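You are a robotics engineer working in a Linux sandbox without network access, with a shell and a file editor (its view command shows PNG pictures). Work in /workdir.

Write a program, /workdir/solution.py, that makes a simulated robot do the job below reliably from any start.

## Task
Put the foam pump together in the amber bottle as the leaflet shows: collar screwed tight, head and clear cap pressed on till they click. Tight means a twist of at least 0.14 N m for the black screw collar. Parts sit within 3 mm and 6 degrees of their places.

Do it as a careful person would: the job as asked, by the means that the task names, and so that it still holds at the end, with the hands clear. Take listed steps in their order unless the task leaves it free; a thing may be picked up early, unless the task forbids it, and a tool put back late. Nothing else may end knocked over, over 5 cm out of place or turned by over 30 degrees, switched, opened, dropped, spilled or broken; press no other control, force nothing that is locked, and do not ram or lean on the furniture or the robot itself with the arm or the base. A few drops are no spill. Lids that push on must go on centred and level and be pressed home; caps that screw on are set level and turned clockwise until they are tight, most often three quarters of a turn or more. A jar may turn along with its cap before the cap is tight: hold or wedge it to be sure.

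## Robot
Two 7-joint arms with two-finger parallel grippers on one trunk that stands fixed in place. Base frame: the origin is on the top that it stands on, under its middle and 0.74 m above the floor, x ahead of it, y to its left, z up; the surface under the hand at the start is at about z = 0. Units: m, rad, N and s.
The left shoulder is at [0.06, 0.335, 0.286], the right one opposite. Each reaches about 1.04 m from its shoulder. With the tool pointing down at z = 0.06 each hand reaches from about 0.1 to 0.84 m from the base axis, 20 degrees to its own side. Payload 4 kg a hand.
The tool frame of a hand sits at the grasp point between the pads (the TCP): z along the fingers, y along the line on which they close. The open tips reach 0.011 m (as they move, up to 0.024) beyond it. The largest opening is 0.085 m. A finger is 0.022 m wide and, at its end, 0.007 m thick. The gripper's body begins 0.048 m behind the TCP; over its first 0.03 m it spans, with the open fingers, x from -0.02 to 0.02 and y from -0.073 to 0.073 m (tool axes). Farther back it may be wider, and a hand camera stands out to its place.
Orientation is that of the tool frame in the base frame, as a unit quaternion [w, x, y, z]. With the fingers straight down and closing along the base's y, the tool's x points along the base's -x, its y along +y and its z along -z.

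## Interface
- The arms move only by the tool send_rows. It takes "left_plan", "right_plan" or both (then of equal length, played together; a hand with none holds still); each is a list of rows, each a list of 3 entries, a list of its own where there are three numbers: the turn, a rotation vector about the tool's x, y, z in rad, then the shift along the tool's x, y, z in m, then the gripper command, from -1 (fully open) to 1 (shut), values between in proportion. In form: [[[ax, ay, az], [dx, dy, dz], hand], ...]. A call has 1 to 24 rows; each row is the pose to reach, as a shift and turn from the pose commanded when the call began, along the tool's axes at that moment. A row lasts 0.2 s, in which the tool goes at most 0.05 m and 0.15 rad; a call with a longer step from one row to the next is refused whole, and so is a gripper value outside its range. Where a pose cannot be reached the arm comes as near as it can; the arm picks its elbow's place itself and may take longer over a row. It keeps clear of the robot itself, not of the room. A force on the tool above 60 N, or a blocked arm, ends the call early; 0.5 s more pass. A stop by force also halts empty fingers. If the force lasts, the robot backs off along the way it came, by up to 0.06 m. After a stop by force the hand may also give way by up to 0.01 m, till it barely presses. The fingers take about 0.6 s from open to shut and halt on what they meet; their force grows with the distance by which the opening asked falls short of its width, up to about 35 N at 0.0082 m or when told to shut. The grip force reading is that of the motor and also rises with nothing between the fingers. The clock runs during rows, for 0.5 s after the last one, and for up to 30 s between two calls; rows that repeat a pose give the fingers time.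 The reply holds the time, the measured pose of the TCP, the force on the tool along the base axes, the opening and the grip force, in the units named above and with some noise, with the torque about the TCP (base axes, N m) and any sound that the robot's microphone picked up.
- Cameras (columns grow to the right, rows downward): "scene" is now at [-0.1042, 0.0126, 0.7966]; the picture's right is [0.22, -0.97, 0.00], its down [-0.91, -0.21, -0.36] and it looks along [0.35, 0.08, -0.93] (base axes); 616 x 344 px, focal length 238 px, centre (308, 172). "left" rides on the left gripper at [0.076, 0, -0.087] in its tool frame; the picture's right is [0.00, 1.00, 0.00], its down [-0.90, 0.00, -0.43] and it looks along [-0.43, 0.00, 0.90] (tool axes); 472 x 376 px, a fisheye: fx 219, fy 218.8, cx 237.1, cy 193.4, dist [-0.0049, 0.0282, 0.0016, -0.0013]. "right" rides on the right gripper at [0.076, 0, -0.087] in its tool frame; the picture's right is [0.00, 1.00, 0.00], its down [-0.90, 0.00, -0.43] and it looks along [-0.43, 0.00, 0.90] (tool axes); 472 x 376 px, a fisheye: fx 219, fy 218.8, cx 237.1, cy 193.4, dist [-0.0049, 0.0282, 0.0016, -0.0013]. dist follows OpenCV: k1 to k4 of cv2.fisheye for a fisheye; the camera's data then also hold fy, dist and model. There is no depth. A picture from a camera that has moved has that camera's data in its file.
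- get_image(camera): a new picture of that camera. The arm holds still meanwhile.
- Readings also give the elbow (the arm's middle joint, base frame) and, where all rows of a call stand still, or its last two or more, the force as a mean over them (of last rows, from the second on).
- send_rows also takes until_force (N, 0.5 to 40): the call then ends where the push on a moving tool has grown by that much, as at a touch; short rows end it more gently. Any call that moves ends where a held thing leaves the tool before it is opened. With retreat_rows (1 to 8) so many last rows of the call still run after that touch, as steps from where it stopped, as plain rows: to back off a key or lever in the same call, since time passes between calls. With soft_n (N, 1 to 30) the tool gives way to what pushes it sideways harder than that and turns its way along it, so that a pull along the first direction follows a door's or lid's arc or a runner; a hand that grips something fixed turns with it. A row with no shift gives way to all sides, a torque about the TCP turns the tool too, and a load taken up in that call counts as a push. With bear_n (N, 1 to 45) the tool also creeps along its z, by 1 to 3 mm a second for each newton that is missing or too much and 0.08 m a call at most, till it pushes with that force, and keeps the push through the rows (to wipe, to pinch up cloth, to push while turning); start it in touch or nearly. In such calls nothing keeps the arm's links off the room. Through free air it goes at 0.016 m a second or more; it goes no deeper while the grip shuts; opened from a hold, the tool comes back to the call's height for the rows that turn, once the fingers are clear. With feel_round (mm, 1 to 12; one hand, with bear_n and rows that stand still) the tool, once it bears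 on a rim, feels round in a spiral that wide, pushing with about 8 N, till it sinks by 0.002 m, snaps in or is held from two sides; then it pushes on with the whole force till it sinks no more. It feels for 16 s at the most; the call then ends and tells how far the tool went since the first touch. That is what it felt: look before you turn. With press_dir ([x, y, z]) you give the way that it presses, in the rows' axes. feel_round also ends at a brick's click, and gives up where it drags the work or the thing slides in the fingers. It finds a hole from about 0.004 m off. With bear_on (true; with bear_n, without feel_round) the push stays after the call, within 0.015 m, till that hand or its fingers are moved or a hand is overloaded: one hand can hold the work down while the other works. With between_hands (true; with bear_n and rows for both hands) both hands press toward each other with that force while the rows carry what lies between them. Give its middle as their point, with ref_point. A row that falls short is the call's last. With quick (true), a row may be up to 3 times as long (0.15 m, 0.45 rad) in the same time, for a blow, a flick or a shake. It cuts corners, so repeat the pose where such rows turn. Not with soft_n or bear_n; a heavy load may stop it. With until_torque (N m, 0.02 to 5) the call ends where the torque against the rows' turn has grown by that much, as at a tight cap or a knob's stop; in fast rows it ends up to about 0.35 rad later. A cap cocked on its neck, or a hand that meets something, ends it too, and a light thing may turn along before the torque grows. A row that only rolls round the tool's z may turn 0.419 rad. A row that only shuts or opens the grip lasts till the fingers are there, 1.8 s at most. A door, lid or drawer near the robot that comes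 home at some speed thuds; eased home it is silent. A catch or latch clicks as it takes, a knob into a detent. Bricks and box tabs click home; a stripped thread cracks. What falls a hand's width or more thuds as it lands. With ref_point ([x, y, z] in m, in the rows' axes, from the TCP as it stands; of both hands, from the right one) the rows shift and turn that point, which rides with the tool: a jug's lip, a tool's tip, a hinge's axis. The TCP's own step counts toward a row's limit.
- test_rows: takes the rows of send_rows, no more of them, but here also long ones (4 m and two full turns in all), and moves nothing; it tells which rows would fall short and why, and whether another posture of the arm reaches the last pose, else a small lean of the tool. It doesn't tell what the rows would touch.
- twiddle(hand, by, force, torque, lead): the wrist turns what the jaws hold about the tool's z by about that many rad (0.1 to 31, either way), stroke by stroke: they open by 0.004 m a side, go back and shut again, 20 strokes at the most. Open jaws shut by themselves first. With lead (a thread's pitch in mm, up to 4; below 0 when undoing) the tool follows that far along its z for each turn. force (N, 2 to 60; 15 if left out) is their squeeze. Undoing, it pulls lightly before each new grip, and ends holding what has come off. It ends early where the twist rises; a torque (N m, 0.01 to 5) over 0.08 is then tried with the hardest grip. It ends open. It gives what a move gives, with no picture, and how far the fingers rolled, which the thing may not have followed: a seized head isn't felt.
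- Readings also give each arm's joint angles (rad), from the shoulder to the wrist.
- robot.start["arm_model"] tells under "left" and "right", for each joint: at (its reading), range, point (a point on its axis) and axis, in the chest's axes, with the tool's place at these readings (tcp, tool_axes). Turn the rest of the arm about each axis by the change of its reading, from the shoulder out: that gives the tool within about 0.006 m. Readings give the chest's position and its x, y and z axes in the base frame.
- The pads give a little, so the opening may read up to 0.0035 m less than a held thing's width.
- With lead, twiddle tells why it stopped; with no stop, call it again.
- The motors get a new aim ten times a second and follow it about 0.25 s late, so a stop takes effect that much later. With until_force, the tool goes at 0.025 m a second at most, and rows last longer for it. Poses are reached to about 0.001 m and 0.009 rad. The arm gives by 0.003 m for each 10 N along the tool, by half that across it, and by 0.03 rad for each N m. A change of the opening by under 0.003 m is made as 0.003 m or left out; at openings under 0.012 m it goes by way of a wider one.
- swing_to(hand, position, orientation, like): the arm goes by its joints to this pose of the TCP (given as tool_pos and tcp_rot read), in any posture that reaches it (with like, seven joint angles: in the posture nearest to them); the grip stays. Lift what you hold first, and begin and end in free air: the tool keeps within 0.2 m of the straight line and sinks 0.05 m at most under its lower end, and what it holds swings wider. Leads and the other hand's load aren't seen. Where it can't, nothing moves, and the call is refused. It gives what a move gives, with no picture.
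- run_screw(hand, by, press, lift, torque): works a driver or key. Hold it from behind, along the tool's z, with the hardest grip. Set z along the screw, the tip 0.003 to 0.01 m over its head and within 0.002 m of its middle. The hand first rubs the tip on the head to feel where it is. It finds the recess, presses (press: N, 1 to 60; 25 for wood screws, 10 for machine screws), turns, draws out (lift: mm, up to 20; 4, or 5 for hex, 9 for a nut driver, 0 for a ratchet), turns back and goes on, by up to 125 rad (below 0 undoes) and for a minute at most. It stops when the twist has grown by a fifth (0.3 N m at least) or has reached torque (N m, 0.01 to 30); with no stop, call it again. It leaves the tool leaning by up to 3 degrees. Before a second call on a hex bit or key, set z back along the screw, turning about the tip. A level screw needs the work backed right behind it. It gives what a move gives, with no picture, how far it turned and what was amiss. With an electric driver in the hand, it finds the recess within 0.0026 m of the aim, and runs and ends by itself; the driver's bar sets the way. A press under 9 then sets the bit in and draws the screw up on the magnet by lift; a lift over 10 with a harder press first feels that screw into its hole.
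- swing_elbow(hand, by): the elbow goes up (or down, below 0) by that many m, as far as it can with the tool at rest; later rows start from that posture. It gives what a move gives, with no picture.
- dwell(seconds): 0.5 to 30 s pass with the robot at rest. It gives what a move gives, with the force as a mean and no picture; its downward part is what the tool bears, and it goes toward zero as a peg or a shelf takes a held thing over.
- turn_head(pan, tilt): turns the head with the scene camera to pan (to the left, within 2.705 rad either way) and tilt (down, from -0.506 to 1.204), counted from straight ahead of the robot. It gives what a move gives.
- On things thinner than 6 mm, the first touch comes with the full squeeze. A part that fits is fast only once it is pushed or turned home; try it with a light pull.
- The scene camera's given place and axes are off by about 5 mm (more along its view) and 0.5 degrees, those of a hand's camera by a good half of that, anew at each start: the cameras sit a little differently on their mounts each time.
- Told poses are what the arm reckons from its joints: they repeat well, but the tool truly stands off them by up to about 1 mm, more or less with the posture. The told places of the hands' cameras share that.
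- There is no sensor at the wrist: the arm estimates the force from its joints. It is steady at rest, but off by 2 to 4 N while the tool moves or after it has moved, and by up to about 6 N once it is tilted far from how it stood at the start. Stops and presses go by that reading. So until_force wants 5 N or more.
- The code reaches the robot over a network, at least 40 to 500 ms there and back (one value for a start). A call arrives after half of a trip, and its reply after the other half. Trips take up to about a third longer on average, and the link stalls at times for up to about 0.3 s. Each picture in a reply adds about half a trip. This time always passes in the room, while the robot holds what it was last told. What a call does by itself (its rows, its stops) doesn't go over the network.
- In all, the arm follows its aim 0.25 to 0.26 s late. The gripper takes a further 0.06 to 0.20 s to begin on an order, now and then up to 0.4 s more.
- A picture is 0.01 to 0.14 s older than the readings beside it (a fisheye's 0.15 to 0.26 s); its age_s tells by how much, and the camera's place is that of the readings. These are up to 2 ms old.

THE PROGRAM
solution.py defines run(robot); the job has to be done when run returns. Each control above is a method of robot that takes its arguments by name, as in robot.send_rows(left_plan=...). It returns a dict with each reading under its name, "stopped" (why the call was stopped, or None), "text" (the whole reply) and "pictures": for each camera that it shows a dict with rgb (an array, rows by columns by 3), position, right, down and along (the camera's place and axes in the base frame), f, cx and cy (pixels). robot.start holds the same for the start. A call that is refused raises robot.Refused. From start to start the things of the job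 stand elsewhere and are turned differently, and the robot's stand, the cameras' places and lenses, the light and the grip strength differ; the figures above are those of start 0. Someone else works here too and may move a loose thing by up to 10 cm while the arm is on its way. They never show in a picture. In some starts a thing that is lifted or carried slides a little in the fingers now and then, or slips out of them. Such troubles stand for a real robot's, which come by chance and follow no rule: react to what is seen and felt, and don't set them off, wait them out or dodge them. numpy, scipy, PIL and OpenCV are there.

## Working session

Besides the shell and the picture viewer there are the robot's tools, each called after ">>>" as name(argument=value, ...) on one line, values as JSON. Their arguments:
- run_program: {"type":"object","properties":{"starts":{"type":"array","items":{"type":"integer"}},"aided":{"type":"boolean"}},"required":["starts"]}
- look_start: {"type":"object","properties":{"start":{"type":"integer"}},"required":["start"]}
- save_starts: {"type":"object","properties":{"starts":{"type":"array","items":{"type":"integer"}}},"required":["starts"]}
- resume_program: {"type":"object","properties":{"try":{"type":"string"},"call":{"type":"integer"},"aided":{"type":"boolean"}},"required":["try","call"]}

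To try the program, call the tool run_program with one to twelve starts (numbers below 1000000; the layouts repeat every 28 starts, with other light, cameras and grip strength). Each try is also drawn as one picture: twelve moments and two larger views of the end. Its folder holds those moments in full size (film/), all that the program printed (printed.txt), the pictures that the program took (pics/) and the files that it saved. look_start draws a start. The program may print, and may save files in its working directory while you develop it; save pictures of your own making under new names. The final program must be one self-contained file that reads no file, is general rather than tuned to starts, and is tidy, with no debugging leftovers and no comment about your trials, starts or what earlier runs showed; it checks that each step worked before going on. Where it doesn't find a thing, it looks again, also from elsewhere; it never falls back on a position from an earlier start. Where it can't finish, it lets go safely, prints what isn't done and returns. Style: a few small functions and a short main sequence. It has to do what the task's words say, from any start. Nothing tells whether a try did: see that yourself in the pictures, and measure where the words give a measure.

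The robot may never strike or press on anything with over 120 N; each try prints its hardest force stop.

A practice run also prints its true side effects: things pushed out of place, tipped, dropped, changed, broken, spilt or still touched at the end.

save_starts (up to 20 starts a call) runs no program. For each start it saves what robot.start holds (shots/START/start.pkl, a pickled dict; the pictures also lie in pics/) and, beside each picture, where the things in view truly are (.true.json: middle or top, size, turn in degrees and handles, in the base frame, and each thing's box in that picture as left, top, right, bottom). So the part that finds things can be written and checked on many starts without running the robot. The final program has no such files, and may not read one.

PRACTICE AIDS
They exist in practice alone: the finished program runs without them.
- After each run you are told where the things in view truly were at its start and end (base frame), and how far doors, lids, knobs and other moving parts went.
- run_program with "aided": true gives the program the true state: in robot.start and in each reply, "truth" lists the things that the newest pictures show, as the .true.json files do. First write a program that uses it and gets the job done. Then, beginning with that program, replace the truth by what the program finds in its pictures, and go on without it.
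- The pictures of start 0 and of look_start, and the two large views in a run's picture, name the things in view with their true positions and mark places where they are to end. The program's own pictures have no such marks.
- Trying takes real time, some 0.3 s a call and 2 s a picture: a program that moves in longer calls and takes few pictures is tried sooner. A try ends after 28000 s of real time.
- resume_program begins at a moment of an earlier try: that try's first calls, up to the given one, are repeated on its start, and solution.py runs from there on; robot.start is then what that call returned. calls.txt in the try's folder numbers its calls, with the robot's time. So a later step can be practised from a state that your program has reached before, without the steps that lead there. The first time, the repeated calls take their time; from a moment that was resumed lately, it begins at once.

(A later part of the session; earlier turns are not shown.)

```bash
cd /workdir; md5sum solution.py dev/sol_080.py; cat dev/build.sh; diff -ru dev/src_080 src | head -300; cat dev/spout.py dev/spout_before.py
```

```text
ef8a7d4346383dd53d56e8a450b780e8  solution.py
ef8a7d4346383dd53d56e8a450b780e8  dev/sol_080.py
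#!/bin/bash
# usage: dev/build.sh [extra files appended]
cd /workdir && cat src/[a-z]_*.py "$@" > solution.py
diff -ru dev/src_080/a_geom.py src/a_geom.py
--- dev/src_080/a_geom.py	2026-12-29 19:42:20.257232172 +0000
+++ src/a_geom.py	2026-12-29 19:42:20.298070869 +0000
@@ -9,6 +9,7 @@
 
 import cv2
 import numpy as np
+from scipy.ndimage import gaussian_filter1d
 from scipy.spatial.distance import cdist
 from scipy.spatial.transform import Rotation
 
@@ -46,6 +47,11 @@
     return np.stack([np.cos(angle), np.sin(angle), 0 * angle], -1)
 
 
+def angle_between(way, other):
+    """The turn about the upright that leads from one direction to another."""
+    return np.arctan2(np.cross(way, other)[2], way @ other)
+
+
 def pose(position=(0, 0, 0), axes=np.eye(3)):
     out = np.zeros(np.broadcast_shapes(np.shape(position)[:-1], np.shape(axes)[:-2]) + (4, 4))
     out[..., :3, :3], out[..., :3, 3], out[..., 3, 3] = axes, position, 1
diff -ru dev/src_080/f_bench.py src/f_bench.py
--- dev/src_080/f_bench.py	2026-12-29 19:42:20.257260782 +0000
+++ src/f_bench.py	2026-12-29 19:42:20.295303439 +0000
@@ -260,6 +260,16 @@
             return found and (found[0], arm, found[1], tool)
         return best_of(map(option, around(12)[np.arange(12) * 5 % 12]), count)
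 
+    def plan_swivel(self, angle):
+        """Cost, arm, posture and tool poses for gripping the head from above, beside its spout, and turning it by this angle."""
+        grip = pose(self.over_bottle(self.fitted[HEAD] + 0.017 + tip_reach(0.024))) @ turn(Z, angle_between(X, self.spout))
+
+        def option(arm, side):
+            tools = grip @ turn(Z, side + np.linspace(0, angle, 4)) @ TOOL_DOWN
+            found = self.reach(arm, [lifted(tools[0], 0.04), *tools, lifted(tools[-1], 0.05)], self.solids(BOTTLE))
+            return found and (found[0], arm, found[1], tools)
+        return best_of(itertools.starmap(option, itertools.product(self.arms, around(2))), 4)
+
     def over_bottle(self, height):
         return self.places[BOTTLE][:3, 3] + height * Z
 
diff -ru dev/src_080/g_watch.py src/g_watch.py
--- dev/src_080/g_watch.py	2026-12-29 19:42:20.257330382 +0000
+++ src/g_watch.py	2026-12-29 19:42:20.294907539 +0000
@@ -253,6 +253,30 @@
     return np.mean([brightness(view, 0.0035, 0.118) - brightness(view, 0.013, 0.128) for view in views]) > -1.25
 
 
+def label_ends(bench, view):
+    """How sharply the bottle's wall turns from amber to pale at each degree round it."""
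+    normals, depth, steps = heading(around(360)), view.depth(MAST[:3] + ARM_BASES + bench.things(BOTTLE)), 0
+    for height in (0.026, 0.036, 0.046, 0.06):
+        ring = bench.over_bottle(height) + 0.02775 * normals
+        facing = np.maximum(0, (unit((view.eye - ring) * [1, 1, 0]) * normals).sum(1) - 0.35) * view.sees(ring, depth)
+        pale = np.exp(sample(view.hues, view.pixels(ring)[None])[0] @ [-1, 1, 1])
+        steps += facing * gaussian_filter1d(pale, 4, order=1, mode="wrap") / gaussian_filter1d(pale, 8, mode="wrap")
+    return steps
+
+
+def label_side(bench):
+    """The way that the bottle's label faces, from a sight of one of its ends; it reaches just over half way round."""
+    views = []
+    for _ in range(6):
+        views = look(bench, bench.over_bottle(0.08), 0.21, 1, views, (0.7, 1.2))
+        confirm(bench, BOTTLE, views)
+        steps = sum(label_ends(bench, view) for view in views)
+        rating = np.roll(steps, 92) - np.roll(steps, -92)
+        if rating.max() > 0.12:
+            return heading(np.radians(rating.argmax()))
+    raise Trouble("the label does not show")
+
+
 def inspect(bench, part):
     """How far above its seat a part sits in the bottle, seen from two sides and in doubt from two more; infinite if it does not."""
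     views, leans = [], (0.05, 0.25) if part is SPRING else (0.4, 0.9)
diff -ru dev/src_080/h_task.py src/h_task.py
--- dev/src_080/h_task.py	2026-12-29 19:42:20.257313012 +0000
+++ src/h_task.py	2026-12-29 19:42:20.298830989 +0000
@@ -261,6 +261,35 @@
     arm.move(lifted(tool, 0.04))
 
 
+def swivel(bench, angle):
+    """Turn the head on its stem by this angle, or by a part of it where no wrist goes so far."""
+    plan = bench.plan_swivel(angle) or bench.plan_swivel(angle / 2)
+    require(plan, "neither hand can turn it")
+    _, arm, q, tools = plan
+    arm.grip(0.024 + WIDE)
+    bench.send(arm, q)
+    tools = aim_anew(bench, arm, BOTTLE, tools)
+    arm.move(lifted(tools[0], 0.04))
+    try:
+        require(arm.ease(tools[0]), "the hand met something on its way to the head")
+        arm.grip(0.021)
+        all(arm.move(tool, twist=0.25) for tool in tools[1:])
+    finally:
+        step_back(arm, 0.024 + WIDE)
+
+
+def point_spout(bench):
+    """Bring the head's spout over the label, as the leaflet shows; a head that stays askew still takes the cap."""
+    for _ in range(4):
+        with suppress(Trouble):
+            angle = angle_between(bench.spout, label_side(bench))
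+            if abs(angle) < 0.06:
+                return
+            swivel(bench, angle)
+        require(inspect(bench, HEAD) < HOME, "it is not home")
+    print("Not done: the spout is not over the label")
+
+
 def add(bench, part):
     """Get one part into its place and make it fast."""
     if part not in bench.fitted:
@@ -270,6 +299,8 @@
         screw_tight(bench) if part is COLLAR else press_home(bench, part)
         bench.fitted[part] = part.seat
         require(inspect(bench, part) < HOME, "it is not home")
+    if part is HEAD:
+        point_spout(bench)
 
 
 def recover(bench, missing, afresh):

# ---- dev: log the spout step
def yaws(*a):
    h, b, p = (TRUTH.get(t.name) or {'yaw': 0, 'centre': 0, 'tilt': 0} for t in (HEAD, BOTTLE, PISTON))
    return 'head-bottle %d bottle %d piston %d head %s tilt %d' % ((h['yaw'] - b['yaw'] + 180) % 360 - 180, b['yaw'], p['yaw'], h['centre'], h['tilt'])
_label_side = label_side
def label_side(bench):
    n = STATE['call']; side = _label_side(bench); b = TRUTH.get(BOTTLE.name) or {'yaw': 0}
    log('label err %.1f' % np.degrees(angle_between(heading(np.radians(b['yaw'] - 90)), side)), 'calls', STATE['call'] - n, 'angle %.1f' % np.degrees(angle_between(bench.spout, side)), yaws()); return side
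traced('swivel', lambda b, angle: '%.1f ' % np.degrees(angle) + yaws())
traced('point_spout', yaws)

# ---- dev: also turn the head before it is pressed, leaving 30 degrees
_press = press_home
def press_home(bench, part):
    if part is HEAD and not STATE.get('turned'):
        STATE['turned'] = 1
        with suppress(Trouble):
            angle = angle_between(bench.spout, label_side(bench))
            if abs(angle) > .8: log('BEFORE'); swivel(bench, angle - .5 * np.sign(angle))
        require(inspect(bench, part) < np.inf, "it is not in its place")
    _press(bench, part)
```

```bash
cd /workdir; ls; ls dev; wc -l src/*
```

```text
dev
pics
runs
shots
solution.py
src
start0
aid.py
aid0.py
base0.py
build.sh
calib.py
calib0.pkl
calib1.pkl
cam.py
draw.py
drop.py
drop4.py
dropdry.py
dry.py
ds.py
exp1.py
exp10.py
exp11.py
exp12.py
exp13.py
exp14.py
exp15.py
exp16.py
exp17.py
exp18.py
exp19.py
exp2.py
exp20.py
exp21.py
exp22.py
exp3.py
exp4.py
exp5.py
exp6.py
exp7.py
exp8.py
exp9.py
final.py
found
holdtest.py
holdtest2.py
holdtest3.py
hook.py
kin0.py
mock0.py
mont.py
par.sh
plan0.py
plantest.py
puts.sh
rep.py
resume.py
resume.txt
show.sh
slips.py
sol_080.py
spout.py
spout_before.py
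src_080
sub.py
subs.py
t.py
t2.py
t24.pkl
t3.py
tdims.py
tparts.py
truth.py
tscene.py
util0.py
vis.py
  157 src/a_geom.py
  246 src/b_arm.py
  120 src/c_parts.py
  295 src/d_vision.py
   85 src/e_plan.py
  302 src/f_bench.py
  304 src/g_watch.py
  362 src/h_task.py
 1871 total
```

```bash
cd /workdir; cat src/h_task.py; cat dev/aid.py
```

```text
# ---------------------------------------------------------------- handling the parts

FIRM = 45.0
SHORT_OF_SEAT = 0.0025
TIGHT = 0.4           # well over the twist that the task asks for, as the arms feel it only roughly
PITCH = 0.003
PECKS = np.vstack([np.zeros(3), 1.3 * MM * heading(around(6)), 2.6 * MM * heading(around(12))])


def aim_anew(bench, arm, thing, tool):
    """Look at a thing from close by; a tool pose that was planned for it follows it to where it now shows."""
    last = bench.places[thing]
    confirm(bench, thing, [glance(bench, arm)])
    return bench.places[thing] @ inv(last) @ tool


def feel_depth(arm, tool):
    """How far below this pose the finger inside the seal is just clear of what lies there."""
    arm.ease(lifted(tool, 0.002))
    touched = not arm.move(lifted(tool, -0.01), 0.003, TOUCH)
    return min(0, arm.aim[2, 3] + 0.7 * MM - tool[2, 3]) * touched


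def pick(bench, part, arm, grasp, q):
    """Take a part and lift it free."""
    arm.grip(grasp.opening)
    bench.send(arm, q)
    tool = aim_anew(bench, arm, part, bench.places[part] @ grasp.tool)
    arm.move(approach(tool))
    if part is SEAL:
        tool, grasp.tool = lifted(np.array([tool, grasp.tool]), feel_depth(arm, tool))
        arm.move(tool, 0.004)
    else:
        arm.ease(tool)
    arm.grasp = grasp
    if norm(arm.tool[:3, 3] - tool[:3, 3]) < 0.002:
        arm.grip(grasp.band.width - grasp.band.squeeze)
    if not (arm.holding() and arm.width < grasp.band.width + 0.003):
        step_back(arm, grasp.opening)
        raise Trouble("the fingers did not get hold of it")
    arm.part, rise = part, bench.lift(part, bench.places.pop(part))
    arm.move(lifted(arm.aim, rise), 0.008)


def let_go(arm, opening):
    """Take the push off, open the fingers and draw them back, rising so that they drag nothing along."""
    arm.part = None
    arm.move(lifted(arm.aim, 1.3 * max(0, arm.tool[2, 3] - arm.aim[2, 3])))
    arm.grip(opening)
    arm.move(lifted(arm.aim @ pose(-0.045 * Z), 0.015), 0.008)


def stances_of(part):
    """The ways to set a part down, best first: the slender ones would topple."""
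    return ["side", "foot"] if part in (BARREL, SPRING) else ["foot", "side"]


def set_down(bench, arm):
    """Put what the arm holds on a free place on the table."""
    plan = bench.plan_set_down(arm, stances_of(arm.part) + ["top"])
    require(plan, "there is no way to set it down")
    bench.send(arm, plan[1])
    arm.move(lifted(plan[2] @ arm.grasp.tool, -MM), 0.003, TOUCH)
    bench.places[arm.part] = plan[2]
    let_go(arm, arm.grasp.band.width + WIDE)


def fetch(bench, part):
    """The arm that holds the part so that it can go in; a part that lies awkwardly is first set down in a better way."""
    for arm in bench.arms:
        if arm.part is part:
            return arm
        if arm.part:
            set_down(bench, arm)
    for _ in range(3):
        if not bench.cocked(part):
            locate(bench, part)
        plan = bench.plan_direct(part, bench.places[part])
        if not plan and part in (SPRING, GAUZE):      # their ends are alike
            bench.places[part] = bench.places[part] @ upended(part)
            plan = bench.plan_direct(part, bench.places[part])
        if plan:
            pick(bench, part, *plan[1:])
            return plan[1]
        plan = next(filter(None, (bench.plan_shift(part, stance) for stance in stances_of(part))), None)
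        require(plan, "neither hand can get at it")
        pick(bench, part, *plan[1:])
        set_down(bench, plan[1])
    raise Trouble("it keeps lying awkwardly")


def feel_in(arm, tool, pecks, slant):
    """Lower the held part at a slant till the tool is at this pose; where it is stopped, lift it a little and try beside.
    Tell how much too short it stays."""
    centre, least, peck, height = np.zeros(3), np.inf, 0, arm.aim[2, 3] - tool[2, 3]
    while peck < pecks:
        aim = pose(centre + PECKS[peck]) @ tool
        arm.move(pose(height * (Z + slant)) @ aim)
        arm.move(lifted(aim, -0.002), 0.003, TOUCH)
        short = arm.tool[2, 3] - tool[2, 3]
        if short < SHORT_OF_SEAT + arm.part.sinks:
            return 0
        if short < least - 0.002:
            centre, least, peck = centre + PECKS[peck], short, 0
        peck, height = peck + 1, short + 0.002
        arm.move(lifted(aim, height))
    return short


def turn_toward(frame, other):
    """The turn about its z that brings a frame nearest to another."""
    axes = frame[:3, :3].T @ other[:3, :3]
    return np.arctan2(axes[1, 0] - axes[0, 1], axes[0, 0] + axes[1, 1])


def release_pose(bench, arm, lookers):
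    """The tool's pose for letting go of the held part, from fresh views of it and of the bottle."""
    part, views = arm.part, [view_of(bench, picture_of(bench, own.side), own, loaded=False) for own in lookers]
    check_hold(bench, arm, views)
    confirm(bench, BOTTLE, views, moved(arm.tool @ inv(arm.grasp.tool), part.solids))
    seat = lifted(bench.places[BOTTLE], part.seat) @ turn(Z, turn_toward(bench.places[BOTTLE], arm.aim @ inv(arm.grasp.tool)))
    above = release_height(part, arm.grasp.band.width, arm.grasp.tool, bench.stack(), 0)
    return lifted(seat @ arm.grasp.tool, part.proud + part.catch + min(above, part.drop))


def lower(bench, arm):
    """Bring the held part down into its place, looking again each time that it is held up."""
    lookers = watchers(bench, arm)
    tool = release_pose(bench, arm, lookers)
    for pecks in (1, 7, len(PECKS)):
        if pecks > 1:
            with suppress(Trouble):
                tool = release_pose(bench, arm, lookers)
        require(norm(change_between(arm.aim, tool)[3:]) < 0.15, "it has turned in the fingers")
        short = feel_in(arm, tool, pecks, 0.07 * bench.spout)      # the cap's rim passes wide of the spout
        if not short or pecks > 1 and short < arm.part.stuck:
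            break
    if arm.part is CAP and short > 0.04:      # it is the wrong way round
        arm.grasp.tool = upended(CAP) @ arm.grasp.tool
    require(short < arm.part.stuck, "it does not go in")
    if arm.part.catch:
        arm.move(lifted(arm.tool, -0.011), 0.002, 3 * TOUCH)


def put(bench, arm):
    """Carry the held part over the bottle, feel it into its place and let go; if it slips there, it may be in all the same."""
    part, plan = arm.part, bench.plan_put(arm, arm.part, arm.grasp)
    require(plan, "the hand can't bring it to the bottle")
    bench.send(arm, plan[1])
    arm.clicked = bench.other(arm).clicked = False
    hover = arm.aim[2, 3]
    try:
        lower(bench, arm)
    except Trouble:
        if arm.part:
            arm.move(lifted(arm.aim, hover - arm.aim[2, 3]), 0.008)
            raise
    if arm.part is SEAL:      # sliding deeper frees the inner finger if the ring clings to it
        arm.part = None
        arm.grip(0.0135)
        arm.move(lifted(arm.tool, -0.015), 0.002, 30)
    let_go(arm, arm.grasp.opening)
    bench.fitted[part] = part.seat + part.proud


def grip_height(bench):
    return bench.fitted[COLLAR] + 0.009 + tip_reach(0.047)


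def step_back(arm, opening):
    arm.grip(opening)
    arm.move(approach(arm.aim), 0.008)


def slide_bottle(bench, holder, tool):
    """Slide the held bottle along the table till the tool is at this pose."""
    start = holder.aim
    holder.move(tool, 0.004, 3 * TOUCH)
    bench.places[BOTTLE] = pose((holder.aim @ inv(start) @ bench.places[BOTTLE])[:3, 3] * [1, 1, 0])


def screw_tight(bench):
    """Hold the bottle with one hand, slid to where there is room, and turn the collar with the other until it is tight."""
    plan = next(filter(None, (bench.plan_hold(grip_height(bench), shift) for shift in bench.roomy_shifts())), None)
    require(plan, "neither hand can hold the bottle")
    _, holder, q, tool, slide = plan
    holder.grip(OPEN)
    bench.send(holder, q)
    tool = aim_anew(bench, holder, BOTTLE, tool)
    holder.move(approach(tool))
    with ExitStack() as afterwards:
        afterwards.callback(step_back, holder, OPEN)
        require(holder.ease(tool), "the hand met something on its way to the bottle")
        holder.grip(0.047)
        require(0.052 < holder.width < 0.06, "the fingers missed the bottle")
        afterwards.callback(slide_bottle, bench, holder, tool)
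        slide_bottle(bench, holder, slide @ tool)
        afterwards.callback(bench.park, bench.other(holder))
        twist_collar(bench, bench.other(holder))


def twist_felt(arm, holder):
    """The twist with which one hand turns the collar against the other, as both of them feel it."""
    return (arm.reply[arm.side + "_wrist_torque"][2] - arm.reply[holder.side + "_wrist_torque"][2]) / 2


def stroke(arm, holder, target):
    """Grip the collar and turn it on; where it resists, go on in small steps and tell whether it gets tight."""
    arm.grip(0.04)
    require(arm.holding(), "the fingers missed the collar")
    loose = twist_felt(arm, holder)
    arm.move(target, 0.01, twist=0.25)
    for _ in range(16 if arm.reply["stopped"] else 0):
        arm.move(arm.aim @ turn(Z, 0.025))
        if twist_felt(arm, holder) - loose > TIGHT:
            return True
    return False


def twist_collar(bench, arm):
    """Turn the collar down its thread, stroke by stroke, until it is tight."""
    plan = bench.plan_above(arm, bench.over_bottle(grip_height(bench)), bench.other(arm).balls())
    require(plan, "the hand can't get above the collar")
    arm.grip(0.07)
    bench.go(arm, plan[2])
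    tool = aim_anew(bench, arm, BOTTLE, plan[3])
    arm.move(lifted(tool, 0.04))
    try:
        require(arm.ease(tool), "the hand met something on its way to the collar")
        for _ in range(16):
            arm.move(tool @ turn(Z, -STROKE / 2))
            sink = min(PITCH * STROKE / (2 * np.pi), bench.fitted[COLLAR] - COLLAR.seat)
            tool, bench.fitted[COLLAR] = lifted(tool, -sink), bench.fitted[COLLAR] - sink
            if stroke(arm, bench.other(arm), tool @ turn(Z, STROKE / 2)):
                return
            arm.grip(0.07)
        raise Trouble("it does not get tight")
    finally:
        step_back(arm, 0.07)


def press_home(bench, part):
    """Press on the top of a part with the finger tips until it clicks or sits, keeping them from straying as the arm gives."""
    opening, force = (0.018, 2 * TOUCH) if part is BARREL else (0, FIRM)
    top = bench.over_bottle(bench.fitted[part] + part.height + tip_reach(opening))
    plan = best_of((bench.plan_above(arm, top) for arm in bench.arms), 2)
    require(plan, "neither hand can get above it")
    _, arm, q, tool = plan
    arm.grip(opening)
    bench.send(arm, q)
    tool = aim_anew(bench, arm, BOTTLE, tool)
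    arm.move(lifted(tool, 0.015))
    way, unloaded = [arm.aim], arm.force[2]
    while len(way) < 28 and not bench.clicked() and arm.force[2] - unloaded < force:
        stray = ((arm.tool - tool) @ [0, 0, tip_reach(0), 1])[:3] * [1, 1, 0]
        way.append(pose(-1.3 * stray * (arm.force[2] - unloaded > 3) - 0.002 * Z) @ arm.aim)
        arm.move(way[-1])
    arm.move(way[0], 0.004)
    arm.move(lifted(tool, 0.04))


def swivel(bench, angle):
    """Turn the head on its stem by this angle, or by a part of it where no wrist goes so far."""
    plan = bench.plan_swivel(angle) or bench.plan_swivel(angle / 2)
    require(plan, "neither hand can turn it")
    _, arm, q, tools = plan
    arm.grip(0.024 + WIDE)
    bench.send(arm, q)
    tools = aim_anew(bench, arm, BOTTLE, tools)
    arm.move(lifted(tools[0], 0.04))
    try:
        require(arm.ease(tools[0]), "the hand met something on its way to the head")
        arm.grip(0.021)
        all(arm.move(tool, twist=0.25) for tool in tools[1:])
    finally:
        step_back(arm, 0.024 + WIDE)


def point_spout(bench):
    """Bring the head's spout over the label, as the leaflet shows; a head that stays askew still takes the cap."""
    for _ in range(4):
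        with suppress(Trouble):
            angle = angle_between(bench.spout, label_side(bench))
            if abs(angle) < 0.06:
                return
            swivel(bench, angle)
        require(inspect(bench, HEAD) < HOME, "it is not home")
    print("Not done: the spout is not over the label")


def add(bench, part):
    """Get one part into its place and make it fast."""
    if part not in bench.fitted:
        put(bench, fetch(bench, part))
        require(inspect(bench, part) < np.inf, "it is not in its place")
    if part.proud or bench.fitted[part] > part.seat:
        screw_tight(bench) if part is COLLAR else press_home(bench, part)
        bench.fitted[part] = part.seat
        require(inspect(bench, part) < HOME, "it is not home")
    if part is HEAD:
        point_spout(bench)


def recover(bench, missing, afresh):
    """Take stock after a trouble: find the bottle again and see what has stayed on it; to start afresh, set down what is held."""
    part = missing[0]
    if bench.holder() and afresh:
        set_down(bench, bench.holder())
    locate(bench, BOTTLE)
    if bench.on_bottle(part):
        inspect(bench, part)
    if bench.cocked(part):
        fetch(bench, part)
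    if bench.fitted and part not in bench.fitted:
        below = list(bench.fitted)[-1]
        if not below.proud and inspect(bench, below) == np.inf:
            missing.insert(0, below)


def assemble(bench, missing):
    """Work off the missing parts in their order, starting over where a step fails."""
    failures = []
    while missing:
        count = failures.count(missing[0])
        require(count < 12, f"gave up on the {missing[0].name}")
        try:
            if count:
                recover(bench, missing, count % 2 == 0)
            add(bench, missing[0])
            del missing[0]
        except (Trouble, bench.robot.Refused) as trouble:
            print(f"{missing[0].name}: {trouble}")
            failures += missing[:1] * (5 if isinstance(trouble, Lost) else 1)


def withdraw(bench):
    """Let go of everything and take both hands away."""
    for arm in bench.arms:
        with suppress(Trouble, bench.robot.Refused):
            if arm.part:
                set_down(bench, arm)
        with suppress(Trouble, bench.robot.Refused):
            if arm in bench.parking:
                bench.park(arm)


def run(robot):
    bench, missing = Bench(robot), list(PARTS)
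    try:
        for arm in bench.arms:
            calibrate(arm, robot.start["pictures"][arm.side])
        scan_room(bench)
        for arm in bench.arms:
            bench.choose_parking(arm)
        survey(bench)
        assemble(bench, missing)
    except Exception as trouble:
        print(f"Stopped: {trouble}")
    withdraw(bench)
    print("Not done: " + ", ".join(part.name for part in missing) if missing else "The pump is put together.")

# ---- dev aids
NAMES = {t.name: t for t in PARTS + [BOTTLE, BOARD, LEAFLET]}
def true_pose(t, head=None):
    thing = NAMES[t['name']]; c = np.array(t['centre']); yaw = np.radians(t['yaw']); tilt = np.radians(t['tilt'])
    if thing in (BOARD, LEAFLET, BOTTLE): return pose(c * [1, 1, 0]) @ turn(Z, yaw)
    if t['tilt'] < 3: F = turn(Z, yaw)
    elif t['tilt'] > 170: F = turn(Z, yaw + np.pi / 2 * (thing is HEAD)) @ turn(X, np.pi)
    elif thing is HEAD:
        h = yaw - np.pi / 2 if head is None else head
        F = turn(Z, h) @ turn(Y, tilt) @ turn(Z, np.sign(np.sin(yaw - h)) * np.radians(66))
    else: F = turn(Z, 0. if head is None else head) @ turn(Y, tilt)
    return pose(c) @ F @ pose(-thing.height / 2 * Z - 0.0035 * X * (thing is HEAD))
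def true_room(bench, board):
    B = abs(board[1, 0]) < 0.9
    bench.furnish(turn(Z, np.pi / 4) @ pose([0.126, -0.211, 0]) if B else pose([0.336, 0.2, 0]))
def true_bench(robot, truth, heads={}):
    bench = Bench(robot)
    for t in truth:
        if t['centre'][2] < 0.5 and t['name'] in NAMES: bench.places[NAMES[t['name']]] = true_pose(t, heads.get(t['name']))
    if BOARD not in bench.places:
        s, g = bench.places[SEAL], bench.places[SPRING]
        bench.places[BOARD] = pose((s @ [0.105, 0.04, 0, 1])[:3] * [1, 1, 0], s[:3, :3])
    for part in (SEAL, SPRING, GAUZE):
        bench.places.setdefault(part, bench.places[BOARD] @ pose(MM * np.array(STATIONS[part])))
    true_room(bench, bench.places[BOARD])
    for arm in bench.arms: bench.choose_parking(arm)
    return bench
def said(rep):
    extra = {k: v for k, v in rep.items() if not k.startswith(('left', 'right', 'chest', 'head', 'text', 'pictures', 'truth', 'stopped')) and k != 't'}
    lines = [l for l in rep['text'].split('\n') if not l.startswith(('left', 'right', 'chest', 'head', 't:', 'stopped'))]
    if extra or lines: print('   TEXT:', ' | '.join(lines), extra)
_swing = Arm.swing
def logged_swing(self, q, halvings=3):
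    q0 = self.q
    try: ok = _swing(self, q, halvings)
    except Trouble:
        tl = self.chain.forward(np.array([q0, q]))[0]
        print('STOPPED swing', self.side, np.round(q0, 2), np.round(q, 2), np.round(tl[:, :3, 3], 3)); raise
    if halvings == 3 and (not ok or VERBOSE): print('swing', ok, self.side, np.round(q0, 2).tolist(), np.round(q, 2).tolist(), 'got', np.round(self.q, 2).tolist(), np.round(self.tool[:3, 3], 3), self.reply['t'])
    return ok
Arm.swing = logged_swing
VERBOSE = False
```

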